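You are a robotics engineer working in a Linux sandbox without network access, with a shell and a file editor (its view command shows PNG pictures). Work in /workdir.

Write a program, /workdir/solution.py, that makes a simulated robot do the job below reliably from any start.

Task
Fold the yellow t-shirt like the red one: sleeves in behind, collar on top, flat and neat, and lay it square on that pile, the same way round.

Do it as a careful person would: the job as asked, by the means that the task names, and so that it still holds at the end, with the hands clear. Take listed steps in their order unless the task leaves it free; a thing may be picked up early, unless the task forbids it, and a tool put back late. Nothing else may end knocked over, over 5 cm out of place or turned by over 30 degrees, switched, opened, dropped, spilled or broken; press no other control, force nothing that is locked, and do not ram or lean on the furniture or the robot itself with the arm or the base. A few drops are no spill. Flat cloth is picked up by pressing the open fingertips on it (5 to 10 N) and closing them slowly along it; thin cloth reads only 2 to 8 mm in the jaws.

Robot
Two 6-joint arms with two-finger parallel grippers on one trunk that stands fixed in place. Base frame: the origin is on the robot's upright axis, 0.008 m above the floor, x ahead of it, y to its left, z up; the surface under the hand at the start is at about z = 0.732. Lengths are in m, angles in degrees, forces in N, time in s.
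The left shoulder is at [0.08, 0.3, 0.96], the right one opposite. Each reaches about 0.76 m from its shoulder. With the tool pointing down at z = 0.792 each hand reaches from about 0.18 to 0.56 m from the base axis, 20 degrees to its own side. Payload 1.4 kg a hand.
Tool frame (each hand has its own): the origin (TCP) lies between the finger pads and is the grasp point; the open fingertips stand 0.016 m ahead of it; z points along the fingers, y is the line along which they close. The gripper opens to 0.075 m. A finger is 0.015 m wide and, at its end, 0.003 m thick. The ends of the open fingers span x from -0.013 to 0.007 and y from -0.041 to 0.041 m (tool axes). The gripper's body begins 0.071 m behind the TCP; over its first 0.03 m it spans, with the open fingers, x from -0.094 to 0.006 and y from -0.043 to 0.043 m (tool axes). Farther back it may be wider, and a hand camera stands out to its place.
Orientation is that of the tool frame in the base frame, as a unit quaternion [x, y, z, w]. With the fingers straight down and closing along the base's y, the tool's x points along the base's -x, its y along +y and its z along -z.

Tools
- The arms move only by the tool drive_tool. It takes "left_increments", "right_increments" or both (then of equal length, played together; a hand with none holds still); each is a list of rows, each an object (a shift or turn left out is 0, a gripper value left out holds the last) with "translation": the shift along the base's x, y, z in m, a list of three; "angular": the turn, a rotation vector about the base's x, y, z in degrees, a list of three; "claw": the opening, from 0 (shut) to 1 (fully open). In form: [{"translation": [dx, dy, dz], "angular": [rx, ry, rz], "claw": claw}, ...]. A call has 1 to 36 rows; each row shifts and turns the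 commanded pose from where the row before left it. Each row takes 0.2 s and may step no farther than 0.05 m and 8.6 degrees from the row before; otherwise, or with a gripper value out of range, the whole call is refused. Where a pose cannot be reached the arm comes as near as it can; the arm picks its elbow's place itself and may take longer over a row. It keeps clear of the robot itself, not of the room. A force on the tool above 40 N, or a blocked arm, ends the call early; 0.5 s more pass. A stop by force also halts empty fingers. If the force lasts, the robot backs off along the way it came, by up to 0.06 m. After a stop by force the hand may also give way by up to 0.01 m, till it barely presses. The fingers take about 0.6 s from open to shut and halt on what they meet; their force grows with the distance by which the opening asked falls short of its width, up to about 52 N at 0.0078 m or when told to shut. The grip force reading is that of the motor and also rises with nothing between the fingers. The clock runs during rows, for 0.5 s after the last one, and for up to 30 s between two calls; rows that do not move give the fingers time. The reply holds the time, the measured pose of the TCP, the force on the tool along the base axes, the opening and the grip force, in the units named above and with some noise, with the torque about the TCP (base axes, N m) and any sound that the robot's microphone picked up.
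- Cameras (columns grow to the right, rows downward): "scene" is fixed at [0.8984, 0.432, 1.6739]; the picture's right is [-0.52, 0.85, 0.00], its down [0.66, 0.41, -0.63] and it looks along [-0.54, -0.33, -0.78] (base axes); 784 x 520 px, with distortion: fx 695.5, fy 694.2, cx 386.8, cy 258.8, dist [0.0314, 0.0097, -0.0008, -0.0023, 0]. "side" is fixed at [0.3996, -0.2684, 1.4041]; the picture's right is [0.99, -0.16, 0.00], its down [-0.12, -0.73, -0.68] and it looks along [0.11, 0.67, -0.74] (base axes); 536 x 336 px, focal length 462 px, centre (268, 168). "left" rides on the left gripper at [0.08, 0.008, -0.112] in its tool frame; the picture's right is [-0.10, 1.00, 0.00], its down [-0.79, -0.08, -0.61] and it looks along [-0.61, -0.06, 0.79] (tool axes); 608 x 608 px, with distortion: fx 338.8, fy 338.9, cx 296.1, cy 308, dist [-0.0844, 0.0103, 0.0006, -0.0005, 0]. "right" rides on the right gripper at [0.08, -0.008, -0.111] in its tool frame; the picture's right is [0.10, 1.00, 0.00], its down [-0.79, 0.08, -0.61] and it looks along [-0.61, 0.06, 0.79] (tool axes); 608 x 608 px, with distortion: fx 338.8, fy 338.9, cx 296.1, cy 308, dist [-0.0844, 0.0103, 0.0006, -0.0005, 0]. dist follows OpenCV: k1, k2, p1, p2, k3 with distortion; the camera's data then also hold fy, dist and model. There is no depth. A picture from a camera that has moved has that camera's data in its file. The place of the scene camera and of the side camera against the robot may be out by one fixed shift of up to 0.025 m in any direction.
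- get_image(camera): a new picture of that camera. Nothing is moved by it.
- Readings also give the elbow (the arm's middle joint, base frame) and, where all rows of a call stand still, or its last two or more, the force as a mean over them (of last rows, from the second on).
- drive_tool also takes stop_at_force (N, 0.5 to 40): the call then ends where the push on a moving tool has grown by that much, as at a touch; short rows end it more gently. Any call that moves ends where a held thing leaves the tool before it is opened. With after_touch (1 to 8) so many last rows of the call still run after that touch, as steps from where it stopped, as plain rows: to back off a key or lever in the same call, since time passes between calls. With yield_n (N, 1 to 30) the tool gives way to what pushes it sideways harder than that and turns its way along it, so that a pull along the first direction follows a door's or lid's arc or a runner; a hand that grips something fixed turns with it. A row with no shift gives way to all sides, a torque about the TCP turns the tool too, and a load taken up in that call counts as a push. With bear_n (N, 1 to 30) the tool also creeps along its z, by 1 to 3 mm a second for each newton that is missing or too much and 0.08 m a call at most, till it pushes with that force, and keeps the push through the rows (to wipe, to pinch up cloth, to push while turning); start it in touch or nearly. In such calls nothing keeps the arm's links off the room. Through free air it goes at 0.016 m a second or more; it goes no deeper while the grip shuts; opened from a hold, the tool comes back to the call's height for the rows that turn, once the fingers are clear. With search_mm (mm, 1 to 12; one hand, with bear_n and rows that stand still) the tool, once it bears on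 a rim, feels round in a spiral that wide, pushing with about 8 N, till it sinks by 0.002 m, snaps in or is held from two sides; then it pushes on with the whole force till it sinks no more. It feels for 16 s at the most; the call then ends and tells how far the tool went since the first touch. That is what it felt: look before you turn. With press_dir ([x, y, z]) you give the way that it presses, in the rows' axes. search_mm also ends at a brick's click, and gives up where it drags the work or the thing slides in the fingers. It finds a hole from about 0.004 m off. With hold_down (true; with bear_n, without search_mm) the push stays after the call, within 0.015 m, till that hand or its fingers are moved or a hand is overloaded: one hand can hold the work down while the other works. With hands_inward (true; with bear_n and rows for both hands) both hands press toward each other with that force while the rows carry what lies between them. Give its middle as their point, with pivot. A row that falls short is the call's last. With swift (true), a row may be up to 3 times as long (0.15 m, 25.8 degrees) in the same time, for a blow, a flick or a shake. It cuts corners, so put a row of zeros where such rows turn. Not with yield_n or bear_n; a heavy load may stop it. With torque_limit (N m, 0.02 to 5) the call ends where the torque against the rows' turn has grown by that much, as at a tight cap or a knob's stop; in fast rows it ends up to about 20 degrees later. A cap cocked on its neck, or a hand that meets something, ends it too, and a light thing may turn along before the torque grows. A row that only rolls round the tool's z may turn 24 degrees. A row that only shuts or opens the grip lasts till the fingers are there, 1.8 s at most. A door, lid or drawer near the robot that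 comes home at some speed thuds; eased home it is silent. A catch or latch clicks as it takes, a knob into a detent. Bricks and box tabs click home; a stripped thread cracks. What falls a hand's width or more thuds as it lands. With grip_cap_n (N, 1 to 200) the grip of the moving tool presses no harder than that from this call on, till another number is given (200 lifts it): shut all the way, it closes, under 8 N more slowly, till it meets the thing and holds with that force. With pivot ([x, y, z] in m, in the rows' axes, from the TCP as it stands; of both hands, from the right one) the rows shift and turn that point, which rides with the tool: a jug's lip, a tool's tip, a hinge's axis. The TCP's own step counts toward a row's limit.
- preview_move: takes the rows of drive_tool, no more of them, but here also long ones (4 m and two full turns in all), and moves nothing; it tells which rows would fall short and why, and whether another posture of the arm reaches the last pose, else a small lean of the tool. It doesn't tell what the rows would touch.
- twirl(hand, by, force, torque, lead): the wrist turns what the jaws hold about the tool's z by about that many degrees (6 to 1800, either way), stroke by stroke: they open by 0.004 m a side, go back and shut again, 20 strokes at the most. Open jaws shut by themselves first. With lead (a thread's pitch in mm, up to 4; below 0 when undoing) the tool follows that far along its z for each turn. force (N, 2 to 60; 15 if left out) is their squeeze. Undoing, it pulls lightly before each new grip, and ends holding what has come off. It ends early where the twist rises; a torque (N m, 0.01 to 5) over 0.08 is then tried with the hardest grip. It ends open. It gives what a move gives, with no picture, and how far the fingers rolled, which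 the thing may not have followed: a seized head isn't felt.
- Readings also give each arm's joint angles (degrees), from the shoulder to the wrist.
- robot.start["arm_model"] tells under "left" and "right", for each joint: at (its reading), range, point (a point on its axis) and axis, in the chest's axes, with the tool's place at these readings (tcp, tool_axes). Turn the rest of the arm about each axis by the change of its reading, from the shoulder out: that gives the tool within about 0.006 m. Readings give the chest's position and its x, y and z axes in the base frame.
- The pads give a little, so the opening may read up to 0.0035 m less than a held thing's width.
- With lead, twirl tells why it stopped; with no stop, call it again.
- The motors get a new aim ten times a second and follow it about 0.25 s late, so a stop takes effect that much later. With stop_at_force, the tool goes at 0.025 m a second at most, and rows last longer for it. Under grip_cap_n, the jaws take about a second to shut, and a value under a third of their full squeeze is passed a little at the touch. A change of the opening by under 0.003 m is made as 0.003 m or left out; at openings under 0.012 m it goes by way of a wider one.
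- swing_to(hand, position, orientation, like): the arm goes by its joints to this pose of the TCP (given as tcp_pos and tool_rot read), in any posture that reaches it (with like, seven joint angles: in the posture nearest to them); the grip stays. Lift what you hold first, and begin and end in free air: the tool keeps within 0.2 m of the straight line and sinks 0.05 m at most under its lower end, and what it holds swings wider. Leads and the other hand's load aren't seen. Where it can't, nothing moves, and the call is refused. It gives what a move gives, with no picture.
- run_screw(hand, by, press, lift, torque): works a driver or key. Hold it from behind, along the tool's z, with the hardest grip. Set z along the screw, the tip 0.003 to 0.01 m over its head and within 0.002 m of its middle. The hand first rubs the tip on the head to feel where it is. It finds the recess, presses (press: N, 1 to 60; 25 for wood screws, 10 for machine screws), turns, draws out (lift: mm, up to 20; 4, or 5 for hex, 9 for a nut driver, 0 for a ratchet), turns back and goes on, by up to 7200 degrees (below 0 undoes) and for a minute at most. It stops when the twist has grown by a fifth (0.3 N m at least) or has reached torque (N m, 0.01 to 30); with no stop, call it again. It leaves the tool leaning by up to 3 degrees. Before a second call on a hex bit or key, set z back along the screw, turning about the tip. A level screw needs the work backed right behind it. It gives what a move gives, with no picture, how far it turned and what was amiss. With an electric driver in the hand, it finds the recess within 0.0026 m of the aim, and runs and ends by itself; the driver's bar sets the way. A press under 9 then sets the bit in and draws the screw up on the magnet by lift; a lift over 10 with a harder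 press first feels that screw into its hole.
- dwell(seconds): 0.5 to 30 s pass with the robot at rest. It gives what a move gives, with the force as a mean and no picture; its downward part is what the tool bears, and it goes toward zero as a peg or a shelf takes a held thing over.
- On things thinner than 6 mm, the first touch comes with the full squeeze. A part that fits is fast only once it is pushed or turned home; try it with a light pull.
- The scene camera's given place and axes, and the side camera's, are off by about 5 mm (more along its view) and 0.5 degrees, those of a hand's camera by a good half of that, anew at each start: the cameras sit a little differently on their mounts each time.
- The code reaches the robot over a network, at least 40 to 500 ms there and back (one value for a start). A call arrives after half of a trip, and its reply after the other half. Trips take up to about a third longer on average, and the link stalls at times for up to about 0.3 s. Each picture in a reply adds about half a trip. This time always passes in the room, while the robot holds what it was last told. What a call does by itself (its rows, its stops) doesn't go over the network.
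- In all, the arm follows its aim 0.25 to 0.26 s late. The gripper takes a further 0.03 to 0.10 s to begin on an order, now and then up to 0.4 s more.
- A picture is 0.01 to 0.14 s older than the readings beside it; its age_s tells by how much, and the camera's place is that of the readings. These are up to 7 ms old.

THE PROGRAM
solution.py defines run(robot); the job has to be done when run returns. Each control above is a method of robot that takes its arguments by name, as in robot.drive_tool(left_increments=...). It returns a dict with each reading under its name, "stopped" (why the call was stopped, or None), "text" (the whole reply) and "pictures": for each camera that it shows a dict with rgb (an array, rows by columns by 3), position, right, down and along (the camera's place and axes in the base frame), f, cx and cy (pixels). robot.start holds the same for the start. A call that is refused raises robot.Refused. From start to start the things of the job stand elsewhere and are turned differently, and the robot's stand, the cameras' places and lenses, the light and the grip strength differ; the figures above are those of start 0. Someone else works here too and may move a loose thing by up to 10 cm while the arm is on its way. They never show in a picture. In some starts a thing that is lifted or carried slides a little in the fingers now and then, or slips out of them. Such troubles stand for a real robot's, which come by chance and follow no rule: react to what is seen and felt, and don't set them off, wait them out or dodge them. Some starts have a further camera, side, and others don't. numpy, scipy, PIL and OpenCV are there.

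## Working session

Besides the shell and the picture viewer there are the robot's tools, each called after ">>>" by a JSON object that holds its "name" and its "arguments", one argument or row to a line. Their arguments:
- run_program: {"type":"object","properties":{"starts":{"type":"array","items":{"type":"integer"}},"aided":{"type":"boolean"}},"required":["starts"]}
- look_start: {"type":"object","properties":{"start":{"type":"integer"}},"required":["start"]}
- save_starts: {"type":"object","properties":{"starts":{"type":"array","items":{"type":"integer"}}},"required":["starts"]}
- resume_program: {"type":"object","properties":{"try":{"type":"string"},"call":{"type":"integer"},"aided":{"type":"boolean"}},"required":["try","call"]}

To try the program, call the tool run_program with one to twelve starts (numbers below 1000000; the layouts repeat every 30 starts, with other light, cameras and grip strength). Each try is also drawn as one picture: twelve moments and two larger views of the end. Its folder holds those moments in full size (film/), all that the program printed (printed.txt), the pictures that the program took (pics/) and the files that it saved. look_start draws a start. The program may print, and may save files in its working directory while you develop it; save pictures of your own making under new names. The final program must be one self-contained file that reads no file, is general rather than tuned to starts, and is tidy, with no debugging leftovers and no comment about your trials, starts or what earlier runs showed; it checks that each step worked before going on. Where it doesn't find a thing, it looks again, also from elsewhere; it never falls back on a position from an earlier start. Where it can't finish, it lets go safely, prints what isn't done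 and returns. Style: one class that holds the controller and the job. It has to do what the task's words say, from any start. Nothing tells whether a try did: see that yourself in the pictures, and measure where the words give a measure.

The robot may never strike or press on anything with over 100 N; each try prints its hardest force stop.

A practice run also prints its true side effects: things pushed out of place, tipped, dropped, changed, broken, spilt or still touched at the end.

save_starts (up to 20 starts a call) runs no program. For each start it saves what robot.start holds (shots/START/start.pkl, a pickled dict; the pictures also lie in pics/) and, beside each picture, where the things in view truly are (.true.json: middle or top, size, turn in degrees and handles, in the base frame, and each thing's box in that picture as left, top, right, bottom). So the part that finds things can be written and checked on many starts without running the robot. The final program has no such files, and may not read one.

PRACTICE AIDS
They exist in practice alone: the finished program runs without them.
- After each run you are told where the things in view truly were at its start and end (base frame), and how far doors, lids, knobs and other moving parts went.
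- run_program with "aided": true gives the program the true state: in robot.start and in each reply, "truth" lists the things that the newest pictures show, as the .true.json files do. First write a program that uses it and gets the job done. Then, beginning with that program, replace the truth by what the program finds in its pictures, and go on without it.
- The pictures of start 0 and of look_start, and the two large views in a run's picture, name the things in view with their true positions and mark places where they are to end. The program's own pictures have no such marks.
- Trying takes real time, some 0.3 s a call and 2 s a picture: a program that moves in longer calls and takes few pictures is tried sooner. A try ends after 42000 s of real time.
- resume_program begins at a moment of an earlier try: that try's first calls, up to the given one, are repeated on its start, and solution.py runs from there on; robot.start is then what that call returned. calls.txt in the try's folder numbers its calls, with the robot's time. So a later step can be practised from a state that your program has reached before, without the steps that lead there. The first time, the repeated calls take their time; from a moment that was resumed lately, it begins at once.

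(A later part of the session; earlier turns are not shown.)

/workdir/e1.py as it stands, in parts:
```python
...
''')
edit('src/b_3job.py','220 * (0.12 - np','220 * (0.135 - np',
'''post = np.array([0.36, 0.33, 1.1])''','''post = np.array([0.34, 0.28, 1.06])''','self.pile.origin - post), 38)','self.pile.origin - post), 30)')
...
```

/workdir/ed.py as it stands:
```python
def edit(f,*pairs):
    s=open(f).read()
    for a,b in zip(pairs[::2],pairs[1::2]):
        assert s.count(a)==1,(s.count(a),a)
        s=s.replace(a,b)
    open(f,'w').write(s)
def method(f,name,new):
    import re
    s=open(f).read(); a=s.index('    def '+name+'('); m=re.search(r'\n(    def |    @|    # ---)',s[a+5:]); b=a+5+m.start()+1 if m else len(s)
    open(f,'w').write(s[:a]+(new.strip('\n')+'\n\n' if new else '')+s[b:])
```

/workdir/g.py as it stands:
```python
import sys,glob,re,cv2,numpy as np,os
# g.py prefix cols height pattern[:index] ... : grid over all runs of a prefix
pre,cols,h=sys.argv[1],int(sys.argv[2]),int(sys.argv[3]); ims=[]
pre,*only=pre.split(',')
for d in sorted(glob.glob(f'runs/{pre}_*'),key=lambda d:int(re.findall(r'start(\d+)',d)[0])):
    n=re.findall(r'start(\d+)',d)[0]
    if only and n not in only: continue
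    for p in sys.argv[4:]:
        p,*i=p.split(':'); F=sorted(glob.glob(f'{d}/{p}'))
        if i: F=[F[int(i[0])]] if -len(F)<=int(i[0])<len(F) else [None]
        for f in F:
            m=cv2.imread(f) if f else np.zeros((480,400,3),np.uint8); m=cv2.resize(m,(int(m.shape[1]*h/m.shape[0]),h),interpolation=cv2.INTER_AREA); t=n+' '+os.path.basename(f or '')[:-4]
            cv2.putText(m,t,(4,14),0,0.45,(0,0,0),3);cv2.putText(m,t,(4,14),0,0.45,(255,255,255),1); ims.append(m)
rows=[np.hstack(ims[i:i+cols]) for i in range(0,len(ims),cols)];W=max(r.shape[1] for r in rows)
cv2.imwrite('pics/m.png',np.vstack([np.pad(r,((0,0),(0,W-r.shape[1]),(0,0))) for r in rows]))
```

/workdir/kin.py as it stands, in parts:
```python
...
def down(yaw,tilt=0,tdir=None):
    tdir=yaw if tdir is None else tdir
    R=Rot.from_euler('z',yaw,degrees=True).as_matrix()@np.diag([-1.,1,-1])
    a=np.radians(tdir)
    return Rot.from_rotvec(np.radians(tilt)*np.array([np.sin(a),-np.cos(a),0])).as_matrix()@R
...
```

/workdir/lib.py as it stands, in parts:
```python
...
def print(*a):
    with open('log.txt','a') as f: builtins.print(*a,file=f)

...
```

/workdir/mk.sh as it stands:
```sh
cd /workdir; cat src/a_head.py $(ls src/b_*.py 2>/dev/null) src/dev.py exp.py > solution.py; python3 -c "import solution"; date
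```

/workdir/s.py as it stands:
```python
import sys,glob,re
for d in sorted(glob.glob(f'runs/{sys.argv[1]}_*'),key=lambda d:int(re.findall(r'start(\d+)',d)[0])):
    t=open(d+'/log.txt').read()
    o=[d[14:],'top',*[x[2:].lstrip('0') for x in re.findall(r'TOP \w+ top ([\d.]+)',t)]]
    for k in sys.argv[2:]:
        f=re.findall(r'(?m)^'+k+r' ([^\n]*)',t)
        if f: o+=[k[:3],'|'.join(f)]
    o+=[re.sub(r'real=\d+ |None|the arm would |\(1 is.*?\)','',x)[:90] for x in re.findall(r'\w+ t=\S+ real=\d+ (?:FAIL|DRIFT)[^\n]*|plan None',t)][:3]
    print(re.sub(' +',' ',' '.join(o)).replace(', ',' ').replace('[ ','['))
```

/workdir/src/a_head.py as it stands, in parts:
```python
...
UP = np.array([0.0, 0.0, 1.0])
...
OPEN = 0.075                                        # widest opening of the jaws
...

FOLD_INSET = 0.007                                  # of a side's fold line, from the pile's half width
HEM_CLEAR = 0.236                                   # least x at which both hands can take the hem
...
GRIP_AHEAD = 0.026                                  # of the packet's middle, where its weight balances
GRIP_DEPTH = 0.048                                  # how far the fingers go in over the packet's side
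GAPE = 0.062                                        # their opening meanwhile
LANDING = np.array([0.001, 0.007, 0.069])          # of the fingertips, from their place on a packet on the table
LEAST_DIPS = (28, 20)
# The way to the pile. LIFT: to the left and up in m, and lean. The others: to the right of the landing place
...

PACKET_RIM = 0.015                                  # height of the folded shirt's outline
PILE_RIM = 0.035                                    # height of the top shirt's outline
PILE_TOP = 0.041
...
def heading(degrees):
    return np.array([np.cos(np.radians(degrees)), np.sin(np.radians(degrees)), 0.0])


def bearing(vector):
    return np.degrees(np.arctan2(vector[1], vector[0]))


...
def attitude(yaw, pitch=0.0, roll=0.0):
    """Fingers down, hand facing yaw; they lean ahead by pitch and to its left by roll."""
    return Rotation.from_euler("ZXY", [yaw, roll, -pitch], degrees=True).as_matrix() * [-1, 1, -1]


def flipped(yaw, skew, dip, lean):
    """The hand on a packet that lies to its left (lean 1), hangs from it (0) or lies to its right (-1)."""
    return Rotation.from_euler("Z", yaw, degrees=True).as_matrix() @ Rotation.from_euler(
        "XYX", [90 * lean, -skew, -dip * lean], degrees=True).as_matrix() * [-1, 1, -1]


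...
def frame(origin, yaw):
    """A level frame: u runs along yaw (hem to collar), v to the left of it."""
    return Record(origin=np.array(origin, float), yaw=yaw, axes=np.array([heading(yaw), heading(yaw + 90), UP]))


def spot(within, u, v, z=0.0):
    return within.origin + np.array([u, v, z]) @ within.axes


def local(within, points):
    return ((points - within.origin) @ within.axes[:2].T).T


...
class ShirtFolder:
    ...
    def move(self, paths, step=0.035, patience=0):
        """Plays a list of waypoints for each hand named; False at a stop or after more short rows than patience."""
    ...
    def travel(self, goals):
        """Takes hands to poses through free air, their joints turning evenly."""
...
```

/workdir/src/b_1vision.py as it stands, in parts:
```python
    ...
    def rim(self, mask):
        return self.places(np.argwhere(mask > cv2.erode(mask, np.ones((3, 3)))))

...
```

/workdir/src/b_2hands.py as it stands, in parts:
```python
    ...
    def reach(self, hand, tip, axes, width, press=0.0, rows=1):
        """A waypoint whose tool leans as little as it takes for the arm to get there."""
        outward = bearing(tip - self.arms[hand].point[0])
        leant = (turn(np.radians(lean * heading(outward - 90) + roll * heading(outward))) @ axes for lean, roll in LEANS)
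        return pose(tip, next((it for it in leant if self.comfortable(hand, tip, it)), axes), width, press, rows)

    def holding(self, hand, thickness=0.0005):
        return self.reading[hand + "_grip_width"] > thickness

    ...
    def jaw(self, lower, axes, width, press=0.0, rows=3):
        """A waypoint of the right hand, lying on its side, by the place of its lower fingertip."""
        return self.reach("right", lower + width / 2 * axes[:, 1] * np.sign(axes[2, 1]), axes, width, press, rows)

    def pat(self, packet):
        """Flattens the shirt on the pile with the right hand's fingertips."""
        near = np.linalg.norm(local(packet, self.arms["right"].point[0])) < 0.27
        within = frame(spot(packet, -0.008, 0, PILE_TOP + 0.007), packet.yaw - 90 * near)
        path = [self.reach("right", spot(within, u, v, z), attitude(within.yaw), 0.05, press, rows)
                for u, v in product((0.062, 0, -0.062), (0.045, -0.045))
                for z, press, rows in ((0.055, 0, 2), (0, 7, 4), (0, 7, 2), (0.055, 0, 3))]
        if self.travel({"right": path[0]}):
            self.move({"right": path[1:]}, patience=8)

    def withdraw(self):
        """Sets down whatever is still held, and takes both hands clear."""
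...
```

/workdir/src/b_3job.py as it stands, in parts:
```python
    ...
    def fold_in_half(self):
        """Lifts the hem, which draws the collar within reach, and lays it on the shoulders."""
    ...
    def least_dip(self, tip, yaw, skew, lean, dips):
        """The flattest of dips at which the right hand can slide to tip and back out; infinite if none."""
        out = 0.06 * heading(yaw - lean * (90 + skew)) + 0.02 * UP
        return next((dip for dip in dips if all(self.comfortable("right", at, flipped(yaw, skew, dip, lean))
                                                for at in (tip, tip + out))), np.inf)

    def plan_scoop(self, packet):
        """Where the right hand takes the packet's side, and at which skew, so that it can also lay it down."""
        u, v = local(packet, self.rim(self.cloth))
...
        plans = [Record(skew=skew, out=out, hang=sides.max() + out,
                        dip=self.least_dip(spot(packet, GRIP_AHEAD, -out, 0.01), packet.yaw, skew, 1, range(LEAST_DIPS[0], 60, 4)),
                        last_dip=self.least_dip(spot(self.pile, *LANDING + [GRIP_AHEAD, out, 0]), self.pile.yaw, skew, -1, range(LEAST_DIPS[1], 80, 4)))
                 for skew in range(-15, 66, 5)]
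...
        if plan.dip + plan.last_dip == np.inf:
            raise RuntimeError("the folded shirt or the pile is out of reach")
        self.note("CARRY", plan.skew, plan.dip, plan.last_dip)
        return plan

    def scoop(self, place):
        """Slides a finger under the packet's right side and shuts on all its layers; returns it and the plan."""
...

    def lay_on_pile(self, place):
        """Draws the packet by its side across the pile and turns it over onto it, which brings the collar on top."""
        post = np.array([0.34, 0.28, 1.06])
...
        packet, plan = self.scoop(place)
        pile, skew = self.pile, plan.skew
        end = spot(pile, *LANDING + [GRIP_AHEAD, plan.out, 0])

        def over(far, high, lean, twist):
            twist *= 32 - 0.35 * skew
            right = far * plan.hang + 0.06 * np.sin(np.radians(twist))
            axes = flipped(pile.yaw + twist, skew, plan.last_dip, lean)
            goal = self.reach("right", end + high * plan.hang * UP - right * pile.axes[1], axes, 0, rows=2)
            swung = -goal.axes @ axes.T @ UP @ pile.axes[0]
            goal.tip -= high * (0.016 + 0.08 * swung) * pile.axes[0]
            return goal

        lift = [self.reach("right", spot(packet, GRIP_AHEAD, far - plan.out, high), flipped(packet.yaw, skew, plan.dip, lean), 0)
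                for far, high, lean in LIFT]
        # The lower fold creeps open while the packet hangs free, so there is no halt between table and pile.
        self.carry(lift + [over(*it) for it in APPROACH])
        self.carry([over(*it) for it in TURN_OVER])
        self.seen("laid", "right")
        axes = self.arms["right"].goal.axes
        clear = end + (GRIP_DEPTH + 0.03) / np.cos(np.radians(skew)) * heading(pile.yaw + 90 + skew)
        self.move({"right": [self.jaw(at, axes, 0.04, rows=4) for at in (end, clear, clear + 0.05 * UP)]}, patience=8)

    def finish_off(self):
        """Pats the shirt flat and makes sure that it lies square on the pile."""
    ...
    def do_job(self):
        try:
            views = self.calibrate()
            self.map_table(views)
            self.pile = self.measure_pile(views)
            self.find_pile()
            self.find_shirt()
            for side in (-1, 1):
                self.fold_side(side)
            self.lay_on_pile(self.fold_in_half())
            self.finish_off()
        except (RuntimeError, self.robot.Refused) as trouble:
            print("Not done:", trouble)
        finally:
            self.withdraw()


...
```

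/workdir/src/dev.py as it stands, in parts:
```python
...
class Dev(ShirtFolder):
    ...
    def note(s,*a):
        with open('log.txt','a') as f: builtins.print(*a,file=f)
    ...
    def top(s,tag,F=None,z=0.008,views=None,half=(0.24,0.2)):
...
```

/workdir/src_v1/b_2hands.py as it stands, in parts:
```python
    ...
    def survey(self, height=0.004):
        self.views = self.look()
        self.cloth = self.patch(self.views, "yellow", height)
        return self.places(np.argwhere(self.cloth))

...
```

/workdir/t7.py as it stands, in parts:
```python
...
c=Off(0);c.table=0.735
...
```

```bash
cd /workdir && python3 - <<'EOF'
from ed import *
method('src/b_2hands.py','pat','''    def pat(self, packet):
        """Flattens the shirt on the pile with the right hand's fingertips."""
        by_shoulder = np.linalg.norm(local(packet, self.arms["right"].point[0])) < 0.27
        axes = attitude(packet.yaw, -22 if by_shoulder else 0)
        path = [self.reach("right", spot(packet, u, v, PILE_TOP + z), axes, 0.05, press, rows)
                for u, v in product((0.054, -0.008, -0.07), (0.045, -0.045))
                for z, press, rows in ((0.062, 0, 2), (0.007, 7, 4), (0.007, 7, 2), (0.062, 0, 3))]
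        if self.travel({"right": path[0]}):
            self.move({"right": path[1:]}, patience=8)
''')
s=open('src/a_head.py').read()
a=s.index('LEAST_DIPS');b=s.index('\nPACKET_RIM')
s=s[:a]+'''# The packet's way across the pile. Each waypoint: to the right of the landing place and above it, in lengths of
# what hangs from the fingers; the hand's lean (see flipped); the share of its twist.
APPROACH = ((-0.63, 0.35, 0.4, 0),)
TURN_OVER = ((0, 0.58, 0.3, 0), (0.7, 0.74, 0.2, 0.5), (1.07, 0.87, 0.05, 1), (0.96, 0.78, -0.25, 0.85),
             (0.66, 0.57, -0.45, 0.5))
LAY_DOWN = ((0.4, 0.3, -0.73, 0.17), (0.2, 0.1, -0.93, 0), (0, 0, -1, 0))
'''+s[b:]
open('src/a_head.py','w').write(s.replace('FOLD_INSET = 0.007 ','FOLD_INSET = 0.006 ').replace('[0.001, 0.007, 0.069]','[0.003, 0.008, 0.069]'))
edit('src/b_3job.py','LEAST_DIPS[0]','28','LEAST_DIPS[1]','20')
method('src/b_3job.py','carry','''    def across_pile(self, plan, waypoints, rows=2):
        """Poses of the right hand for waypoints of the packet's way across the pile."""
        pile, path = self.pile, []
        for far, high, lean, share in waypoints:
            # The folded end lags behind. A twist about the hem brings it level, while the hem stays on the pile.
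            twist = share * (32 - 0.35 * plan.skew)
            right = far * plan.hang + 0.06 * np.sin(np.radians(twist))
            axes = flipped(pile.yaw + twist, plan.skew, plan.last_dip, lean)
            goal = self.reach("right", plan.landing + high * plan.hang * UP - right * pile.axes[1], axes, 0, rows=rows)
            swung_ahead = -goal.axes @ axes.T @ UP @ pile.axes[0]
            goal.tip -= high * (0.014 + 0.08 * swung_ahead) * pile.axes[0]
            path.append(goal)
        return path

    def carry(self, path):
        """Takes the packet through waypoints; True if it is still held."""
        done = self.move({"right": path}, step=0.047, patience=8)
        held = self.holding("right", 0.002)
        if held and not done:
            raise RuntimeError("the arm was stopped on its way to the pile")
        return held
''')
method('src/b_3job.py','lay_on_pile','''    def draw_to_pile(self, place):
        """Drags the packet up to the pile by its side, while the left hand's camera watches; returns the plan."""
        post = np.array([0.34, 0.28, 1.06])
        for _ in range(3):
            self.travel({"left": self.reach("left", post, attitude(bearing(self.pile.origin - post), 30), OPEN)})
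            packet, plan = self.scoop(place)
            lift = [self.reach("right", spot(packet, GRIP_AHEAD, left - plan.out, z),
                               flipped(packet.yaw, plan.skew, plan.dip, lean), 0)
                    for left, z, lean in ((0.005, 0.05, 0.75), (0, 0.095, 0.5))]
            if self.carry(lift + self.across_pile(plan, APPROACH)):
                return plan
            self.survey()
            place = self.rim(self.cloth).mean(0) + PACKET_RIM * UP
        raise RuntimeError("the folded shirt keeps slipping from the fingers")

    def lay_on_pile(self, plan):
        """Turns the packet over like a page, which brings the collar on top.

        Its lower edge rests on the pile throughout, for the side fold would drop open if it hung free.
        """
        if not (self.carry(self.across_pile(plan, TURN_OVER)) and self.carry(self.across_pile(plan, LAY_DOWN, 4))):
            raise RuntimeError("the folded shirt slipped from the fingers over the pile")
        axes = self.arms["right"].goal.axes
        out = (GRIP_DEPTH + 0.03) / np.cos(np.radians(plan.skew)) * heading(self.pile.yaw + 90 + plan.skew)
        self.move({"right": [self.jaw(plan.landing + by, axes, 0.04, rows=4) for by in (0, out, out + 0.05 * UP)]},
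                  patience=8)
''')
method('src/b_3job.py','plan_scoop','''    def plan_scoop(self, packet):
        """Where the right hand takes the packet's side, and at which skew, so that it can also lay it down."""
        u, v = local(packet, self.rim(self.cloth))
        sides = v[np.abs(u - GRIP_AHEAD) < 0.04]
        out = -sides.min() - GRIP_DEPTH
        hold, landing = spot(packet, GRIP_AHEAD, -out, 0.01), spot(self.pile, *LANDING + [GRIP_AHEAD, out, 0])
        plans = [Record(skew=skew, out=out, hang=sides.max() + out, landing=landing,
                        dip=self.least_dip(hold, packet.yaw, skew, 1, range(28, 60, 4)),
                        last_dip=self.least_dip(landing, self.pile.yaw, skew, -1, range(20, 80, 4)))
                 for skew in range(-15, 66, 5)]
        plan = min(plans, key=lambda it: 0.35 * abs(it.skew - 20) + it.dip + 0.6 * it.last_dip)
        if plan.dip + plan.last_dip == np.inf:
            raise RuntimeError("the folded shirt or the pile is out of reach")
        self.note("CARRY", plan.skew, plan.dip, plan.last_dip)
        return plan
''')
edit('src/b_3job.py','self.lay_on_pile(self.fold_in_half())','self.lay_on_pile(self.draw_to_pile(self.fold_in_half()))')
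EOF
cat > exp.py <<'EOF'
SHOW=()
BASE={}
V={}
def resumed(c):
    c.lay_on_pile(c.draw_to_pile(c.place)); c.finish_off(); c.withdraw()
EOF
sh mk.sh; cat > t20.py <<'EOF'
from t7 import *
# how far beyond the seen layouts is the lay-down feasible?
for yaw in (-45,-35,-25,0,30,45):
  print('yaw',yaw)
  for y in (-0.26,-0.32,-0.42,-0.52):
    o=[]
    for x in (0.25,0.32,0.4,0.48,0.56):
        p=frame([x,y,c.table],yaw);r=[]
        for skew in range(-15,66,10):
            b=c.least_dip(spot(p,0.029,0.05,0.069),yaw,skew,-1,range(20,80,8));r.append((0.35*abs(skew-20)+0.6*b,skew,b))
        o.append('%9s'%('%d/%s'%min(r)[1:]))
    print(y,*o)
EOF
python3 t20.py
```

```text
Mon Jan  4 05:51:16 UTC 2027
yaw -45
-0.26     65/28     65/28     65/28     65/44   -15/inf
-0.32     55/20     65/20     65/20     65/20   -15/inf
-0.42     35/20     45/20     55/20     55/20     65/20
-0.52     25/20     35/20     45/20     45/20     55/20
yaw -35
-0.26     45/36     65/20     65/20     65/20   -15/inf
-0.32     25/36     55/20     55/20     55/20     65/20
-0.42     35/20     35/20     45/20     45/20     55/20
-0.52     15/20     25/20     35/20     35/20     45/20
yaw -25
-0.26     35/36     55/20     55/20     55/20     65/20
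-0.32     35/28     45/20     45/20     55/20     55/20
-0.42     25/20     25/20     35/20     35/20     45/20
-0.52     15/20     15/20     25/20     25/20     35/20
yaw 0
-0.26     15/36     25/28     35/20     35/20     35/20
-0.32     15/36     25/20     25/20     25/20     35/20
-0.42     -5/20     15/20     15/20     15/20     25/20
-0.52     -5/20     15/20     15/20     15/20     15/20
yaw 30
-0.26      5/44     15/36     15/20     15/20     15/20
-0.32      5/44     15/36     15/20     15/20     15/20
-0.42   -15/inf    -15/20     15/20     15/20     15/20
-0.52    -15/68    -15/20      5/20     15/20     15/20
yaw 45
-0.26    -15/52     15/44      5/20     15/20     15/20
-0.32   -15/inf     -5/36      5/20     15/20     15/20
-0.42   -15/inf    -15/36      5/20     15/20     15/20
-0.52   -15/inf     15/68    -15/20      5/20     15/20
```

>>> {"name": "run_program", "arguments": {
  "starts": [600,601,602,603,604,606,608,609,611,612,617,618]
}}

```text
start 600: the program ran to its end; ended at 234 s after 133 calls; force stops 0; side effects: none; picture: runs/035_start600/film.png
truly, at the start (base frame, m): yellow t-shirt middle [0.478, 0.166, 0.733], its own corners (two of the hem, then the upper outer ends) [[0.268, 0.023, 0.732], [0.278, 0.324, 0.733], [0.587, 0.393, 0.733], [0.571, -0.067, 0.733]], the middle of its top edge [0.658, 0.161, 0.732], 100% lying open; folded red t-shirt middle [0.531, -0.301, 0.761], turned -64.0 degrees; folded white t-shirt middle [0.532, -0.291, 0.74], turned -66.0 degrees
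truly, at the end (base frame, m): yellow t-shirt middle [0.515, -0.292, 0.783], its own corners (two of the hem, then the upper outer ends) [[0.589, -0.234, 0.778], [0.61, -0.311, 0.772], [0.52, -0.262, 0.779], [0.552, -0.324, 0.796]], the middle of its top edge [0.611, -0.255, 0.773], 28% lying open; folded red t-shirt middle [0.531, -0.301, 0.761], turned -64.0 degrees; folded white t-shirt middle [0.532, -0.291, 0.74], turned -66.0 degrees

start 601: the program ran to its end; ended at 328 s after 142 calls; force stops 0; side effects: none; picture: runs/035_start601/film.png
truly, at the start (base frame, m): yellow t-shirt middle [0.441, 0.044, 0.734], its own corners (two of the hem, then the upper outer ends) [[0.246, -0.119, 0.733], [0.228, 0.182, 0.734], [0.529, 0.279, 0.734], [0.556, -0.18, 0.734]], the middle of its top edge [0.621, 0.054, 0.733], 100% lying open; folded red t-shirt middle [0.324, -0.447, 0.762], turned -92.0 degrees; folded white t-shirt middle [0.329, -0.442, 0.741], turned -94.0 degrees
truly, at the end (base frame, m): yellow t-shirt middle [0.316, -0.448, 0.784], its own corners (two of the hem, then the upper outer ends) [[0.41, -0.417, 0.78], [0.353, -0.445, 0.773], [0.335, -0.416, 0.78], [0.336, -0.486, 0.795]], the middle of its top edge [0.415, -0.444, 0.776], 29% lying open; folded red t-shirt middle [0.324, -0.447, 0.762], turned -92.0 degrees; folded white t-shirt middle [0.329, -0.442, 0.741], turned -94.0 degrees

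start 602: the program ran to its end; ended at 269 s after 142 calls; force stops 0; side effects: none; picture: runs/035_start602/film.png
truly, at the start (base frame, m): yellow t-shirt middle [0.448, 0.079, 0.739], its own corners (two of the hem, then the upper outer ends) [[0.253, -0.084, 0.738], [0.234, 0.217, 0.739], [0.535, 0.315, 0.739], [0.563, -0.145, 0.739]], the middle of its top edge [0.628, 0.09, 0.738], 100% lying open; folded red t-shirt middle [0.545, -0.316, 0.767], turned -116.0 degrees
truly, at the end (base frame, m): yellow t-shirt middle [0.538, -0.317, 0.791], its own corners (two of the hem, then the upper outer ends) [[0.61, -0.352, 0.782], [0.58, -0.377, 0.781], [0.592, -0.289, 0.791], [0.539, -0.375, 0.802]], the middle of its top edge [0.629, -0.369, 0.778], 26% lying open; folded red t-shirt middle [0.545, -0.316, 0.767], turned -116.0 degrees; folded white t-shirt middle [0.546, -0.311, 0.746], turned -119.0 degrees

start 603: the program ran to its end; ended at 255 s after 142 calls; force stops 0; side effects: none; picture: runs/035_start603/film.png
truly, at the start (base frame, m): yellow t-shirt middle [0.438, 0.042, 0.742], its own corners (two of the hem, then the upper outer ends) [[0.209, -0.067, 0.742], [0.265, 0.229, 0.742], [0.581, 0.25, 0.743], [0.495, -0.203, 0.743]], the middle of its top edge [0.616, 0.009, 0.741], 100% lying open; folded red t-shirt middle [0.35, -0.381, 0.77], turned -87.0 degrees; folded white t-shirt middle [0.355, -0.373, 0.75], turned -90.0 degrees
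truly, at the end (base frame, m): yellow t-shirt middle [0.346, -0.388, 0.794], its own corners (two of the hem, then the upper outer ends) [[0.428, -0.379, 0.787], [0.414, -0.405, 0.782], [0.373, -0.339, 0.794], [0.364, -0.42, 0.802]], the middle of its top edge [0.443, -0.375, 0.784], 27% lying open; folded red t-shirt middle [0.35, -0.381, 0.77], turned -87.0 degrees; folded white t-shirt middle [0.355, -0.373, 0.75], turned -90.0 degrees

start 604: the program ran to its end; ended at 247 s after 142 calls; force stops 0; side effects: none; picture: runs/035_start604/film.png
truly, at the start (base frame, m): yellow t-shirt middle [0.422, 0.039, 0.734], its own corners (two of the hem, then the upper outer ends) [[0.243, -0.141, 0.734], [0.197, 0.157, 0.735], [0.487, 0.282, 0.735], [0.558, -0.173, 0.735]], the middle of its top edge [0.6, 0.067, 0.734], 100% lying open; folded red t-shirt middle [0.391, -0.372, 0.763], turned -114.0 degrees; folded white t-shirt middle [0.392, -0.368, 0.742], turned -117.0 degrees
truly, at the end (base frame, m): yellow t-shirt middle [0.392, -0.361, 0.786], its own corners (two of the hem, then the upper outer ends) [[0.498, -0.365, 0.78], [0.449, -0.448, 0.774], [0.419, -0.373, 0.779], [0.386, -0.404, 0.802]], the middle of its top edge [0.476, -0.41, 0.792], 27% lying open; folded red t-shirt middle [0.391, -0.372, 0.763], turned -114.0 degrees; folded white t-shirt middle [0.392, -0.368, 0.742], turned -117.0 degrees

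start 606: the program ran to its end; ended at 270 s after 133 calls; force stops 0; side effects: none; picture: runs/035_start606/film.png
truly, at the start (base frame, m): yellow t-shirt middle [0.469, -0.093, 0.745], its own corners (two of the hem, then the upper outer ends) [[0.236, -0.195, 0.744], [0.303, 0.099, 0.745], [0.619, 0.109, 0.745], [0.517, -0.34, 0.745]], the middle of its top edge [0.645, -0.133, 0.744], 100% lying open; folded red t-shirt middle [0.344, -0.508, 0.773], turned -122.0 degrees; folded white t-shirt middle [0.346, -0.507, 0.752], turned -124.0 degrees
truly, at the end (base frame, m): yellow t-shirt middle [0.336, -0.505, 0.794], its own corners (two of the hem, then the upper outer ends) [[0.437, -0.531, 0.788], [0.394, -0.591, 0.796], [0.367, -0.472, 0.793], [0.331, -0.545, 0.799]], the middle of its top edge [0.411, -0.57, 0.789], 28% lying open; folded red t-shirt middle [0.344, -0.508, 0.773], turned -122.0 degrees; folded white t-shirt middle [0.346, -0.507, 0.752], turned -124.0 degrees

start 608: the program ran to its end; ended at 271 s after 153 calls; force stops 0; side effects: none; picture: runs/035_start608/film.png
truly, at the start (base frame, m): yellow t-shirt middle [0.432, -0.118, 0.742], its own corners (two of the hem, then the upper outer ends) [[0.189, -0.195, 0.742], [0.286, 0.091, 0.743], [0.601, 0.068, 0.743], [0.454, -0.368, 0.743]], the middle of its top edge [0.602, -0.175, 0.742], 100% lying open; folded red t-shirt middle [0.431, -0.512, 0.771], turned -61.0 degrees; folded white t-shirt middle [0.43, -0.509, 0.75], turned -63.0 degrees
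truly, at the end (base frame, m): yellow t-shirt middle [0.419, -0.514, 0.792], its own corners (two of the hem, then the upper outer ends) [[0.483, -0.448, 0.787], [0.502, -0.514, 0.782], [0.425, -0.47, 0.791], [0.461, -0.535, 0.803]], the middle of its top edge [0.51, -0.464, 0.782], 29% lying open; folded red t-shirt middle [0.431, -0.512, 0.771], turned -60.0 degrees; folded white t-shirt middle [0.43, -0.509, 0.75], turned -63.0 degrees

start 609: the program ran to its end; ended at 278 s after 142 calls; force stops 0; side effects: none; picture: runs/035_start609/film.png
truly, at the start (base frame, m): yellow t-shirt middle [0.411, 0.087, 0.737], its own corners (two of the hem, then the upper outer ends) [[0.181, -0.022, 0.737], [0.239, 0.274, 0.737], [0.554, 0.293, 0.738], [0.466, -0.159, 0.738]], the middle of its top edge [0.588, 0.052, 0.737], 100% lying open; folded red t-shirt middle [0.404, -0.373, 0.765], turned -91.0 degrees; folded white t-shirt middle [0.41, -0.368, 0.745], turned -94.0 degrees
truly, at the end (base frame, m): yellow t-shirt middle [0.394, -0.375, 0.788], its own corners (two of the hem, then the upper outer ends) [[0.479, -0.35, 0.782], [0.463, -0.427, 0.777], [0.419, -0.323, 0.786], [0.418, -0.428, 0.798]], the middle of its top edge [0.498, -0.377, 0.777], 28% lying open; folded red t-shirt middle [0.404, -0.373, 0.765], turned -91.0 degrees; folded white t-shirt middle [0.41, -0.368, 0.745], turned -94.0 degrees

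start 611: the program ran to its end; ended at 245 s after 133 calls; force stops 0; side effects: none; picture: runs/035_start611/film.png
truly, at the start (base frame, m): yellow t-shirt middle [0.494, -0.082, 0.738], its own corners (two of the hem, then the upper outer ends) [[0.286, -0.227, 0.737], [0.293, 0.074, 0.738], [0.601, 0.146, 0.738], [0.59, -0.314, 0.738]], the middle of its top edge [0.675, -0.086, 0.737], 100% lying open; folded red t-shirt middle [0.366, -0.484, 0.766], turned -60.0 degrees; folded white t-shirt middle [0.366, -0.478, 0.745], turned -63.0 degrees
truly, at the end (base frame, m): yellow t-shirt middle [0.355, -0.488, 0.789], its own corners (two of the hem, then the upper outer ends) [[0.423, -0.426, 0.78], [0.383, -0.462, 0.778], [0.358, -0.439, 0.786], [0.401, -0.507, 0.795]], the middle of its top edge [0.443, -0.435, 0.778], 28% lying open; folded red t-shirt middle [0.365, -0.484, 0.766], turned -60.0 degrees; folded white t-shirt middle [0.366, -0.478, 0.745], turned -63.0 degrees

start 612: the program ran to its end; ended at 232 s after 142 calls; force stops 0; side effects: none; picture: runs/035_start612/film.png
truly, at the start (base frame, m): yellow t-shirt middle [0.398, 0.018, 0.752], its own corners (two of the hem, then the upper outer ends) [[0.203, -0.145, 0.751], [0.184, 0.156, 0.752], [0.485, 0.254, 0.753], [0.513, -0.205, 0.753]], the middle of its top edge [0.578, 0.029, 0.751], 100% lying open; folded red t-shirt middle [0.271, -0.335, 0.78], turned -95.0 degrees; folded white t-shirt middle [0.276, -0.33, 0.76], turned -97.0 degrees
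truly, at the end (base frame, m): yellow t-shirt middle [0.265, -0.338, 0.802], its own corners (two of the hem, then the upper outer ends) [[0.357, -0.327, 0.795], [0.339, -0.392, 0.805], [0.292, -0.295, 0.8], [0.281, -0.384, 0.811]], the middle of its top edge [0.364, -0.355, 0.792], 27% lying open; folded red t-shirt middle [0.27, -0.335, 0.78], turned -95.0 degrees; folded white t-shirt middle [0.276, -0.33, 0.76], turned -97.0 degrees

start 617: the program ran to its end; ended at 238 s after 144 calls; force stops 0; side effects: none; picture: runs/035_start617/film.png
truly, at the start (base frame, m): yellow t-shirt middle [0.461, 0.063, 0.75], its own corners (two of the hem, then the upper outer ends) [[0.235, -0.052, 0.749], [0.284, 0.245, 0.75], [0.599, 0.274, 0.75], [0.523, -0.181, 0.75]], the middle of its top edge [0.639, 0.034, 0.749], 100% lying open; folded red t-shirt middle [0.42, -0.315, 0.778], turned -75.0 degrees; folded white t-shirt middle [0.423, -0.305, 0.757], turned -78.0 degrees
truly, at the end (base frame, m): yellow t-shirt middle [0.417, -0.323, 0.799], its own corners (two of the hem, then the upper outer ends) [[0.497, -0.284, 0.796], [0.511, -0.362, 0.796], [0.425, -0.278, 0.797], [0.454, -0.349, 0.807]], the middle of its top edge [0.512, -0.297, 0.791], 29% lying open; folded red t-shirt middle [0.42, -0.315, 0.778], turned -75.0 degrees; folded white t-shirt middle [0.423, -0.305, 0.757], turned -78.0 degrees

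start 618: the program ran to its end; ended at 246 s after 142 calls; force stops 0; side effects: none; picture: runs/035_start618/film.png
truly, at the start (base frame, m): yellow t-shirt middle [0.387, 0.123, 0.74], its own corners (two of the hem, then the upper outer ends) [[0.197, -0.046, 0.74], [0.169, 0.254, 0.74], [0.466, 0.362, 0.741], [0.509, -0.097, 0.741]], the middle of its top edge [0.566, 0.14, 0.74], 100% lying open; folded red t-shirt middle [0.268, -0.369, 0.768], turned -87.0 degrees; folded white t-shirt middle [0.274, -0.364, 0.748], turned -90.0 degrees
truly, at the end (base frame, m): yellow t-shirt middle [0.268, -0.371, 0.791], its own corners (two of the hem, then the upper outer ends) [[0.353, -0.336, 0.788], [0.35, -0.427, 0.78], [0.277, -0.321, 0.788], [0.295, -0.417, 0.8]], the middle of its top edge [0.369, -0.363, 0.78], 26% lying open; folded red t-shirt middle [0.268, -0.369, 0.768], turned -87.0 degrees; folded white t-shirt middle [0.274, -0.364, 0.748], turned -90.0 degrees
```

```bash
cd /workdir; python3 s.py 035 PINCH PACKET CARRY HELD END; python3 g.py 035 9 165 'T*packet*:-1' 'T*end*:0' 'T*end*:1'
```

```text
600 top PIN 3.1|2.2|2.5|1.4|2.0 2.5 PAC [200 190] -2.2 CAR 20 28 20 HEL 0.0076 16.3 END [-1 16] -3 [205 167] [-106 101 -70 100]|[-2 14] -5 [200 173] [-106 102 -74 102]
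601 top PIN 2.7|1.9|2.7|1.1|3.4 3.4 PAC [194 185] -2.2 CAR 20 28 20 HEL 0.008 48.9 END [3 0] 2 [194 184] [-90 102 -94 92]|[2 1] 0 [196 182] [-96 100 -90 92]
602 top PIN 2.7|1.9|3.1|1.4|1.5 2.9 PAC [205 170] 0.3 CAR 55 28 20 HEL 0.0082 45.0 END [6 -2] -5 [202 166] [-101 103 -81 87]|[3 -2] -2 [206 160] [-103 104 -80 81]
603 top PIN 2.0|1.7|2.0|1.7|3.1 3.7 PAC [188 181] -3.0 CAR 20 28 20 HEL 0.0075 17.3 END [7 -8] 6 [185 178] [-82 103 -104 81]|[3 -3] 4 [191 175] [-91 101 -94 85]
604 top PIN 2.9|2.6|2.0|1.4|3.6 2.9 PAC [193 197] -2.1 CAR 40 28 20 HEL 0.0082 15.9 END [11 19] 0 [208 170] [-93 115 -66 104]|[9 17] -2 [199 172] [-93 106 -71 102]
606 top PIN 2.9|1.8|1.8|1.8|1.8 2.9 PAC [195 183] -0.1 CAR 25 28 20 HEL 0.0079 18.9 END [3 -3] -2 [193 183] [-97 101 -93 90]|[3 -1] -2 [196 181] [-97 103 -90 89]
608 top PIN 3.1|2.1|2.1|0.3|1.8|2.3 3.4 PAC [203 183] -1.2 CAR 15 28 20 HEL 0.0088 17.1 END [-1 1] -2 [204 182] [-105 101 -91 93]|[-2 4] -1 [205 181] [-106 100 -87 95]
609 top PIN 2.8|2.0|3.0|1.8|2.8 2.8 PAC [202 166] 0.5 CAR 20 28 20 HEL 0.0088 18.0 END [4 -4] -1 [196 172] [-95 103 -88 82]|[2 1] 0 [198 166] [-97 101 -82 84]
611 top PIN 2.6|2.0|2.3|2.3|3.2 3.2 PAC [206 173] -0.5 CAR 5 28 20 HEL 0.0075 52.6 END [-1 -3] 3 [203 174] [-99 102 -93 86]|[-1 2] 1 [203 178] [-102 101 -89 92]
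612 top PIN 2.3|1.3|2.6|1.8|3.9 3.1 PAC [198 174] -3.1 CAR 20 28 24 HEL 0.0083 21.1 END [1 1] -2 [194 180] [-99 99 -88 93]|[2 -2] -4 [195 181] [-101 99 -90 92]
617 top PIN 0.0|3.0|1.1|2.3|1.5|2.7 2.7 PAC [199 178] -3.2 CAR 20 28 20 HEL 0.0072 16.7 END [3 -10] -0 [194 187] [-94 100 -103 84]|[2 -8] -0 [196 186] [-96 100 -101 84]
618 top PIN 2.3|3.6|2.3|1.7|3.6 4.0 PAC [194 178] 0.5 CAR 10 28 20 HEL 0.0082 18.3 END [8 -3] -0 [194 181] [-89 105 -93 88]|[9 0] 3 [196 176] [-91 105 -89 88]
```

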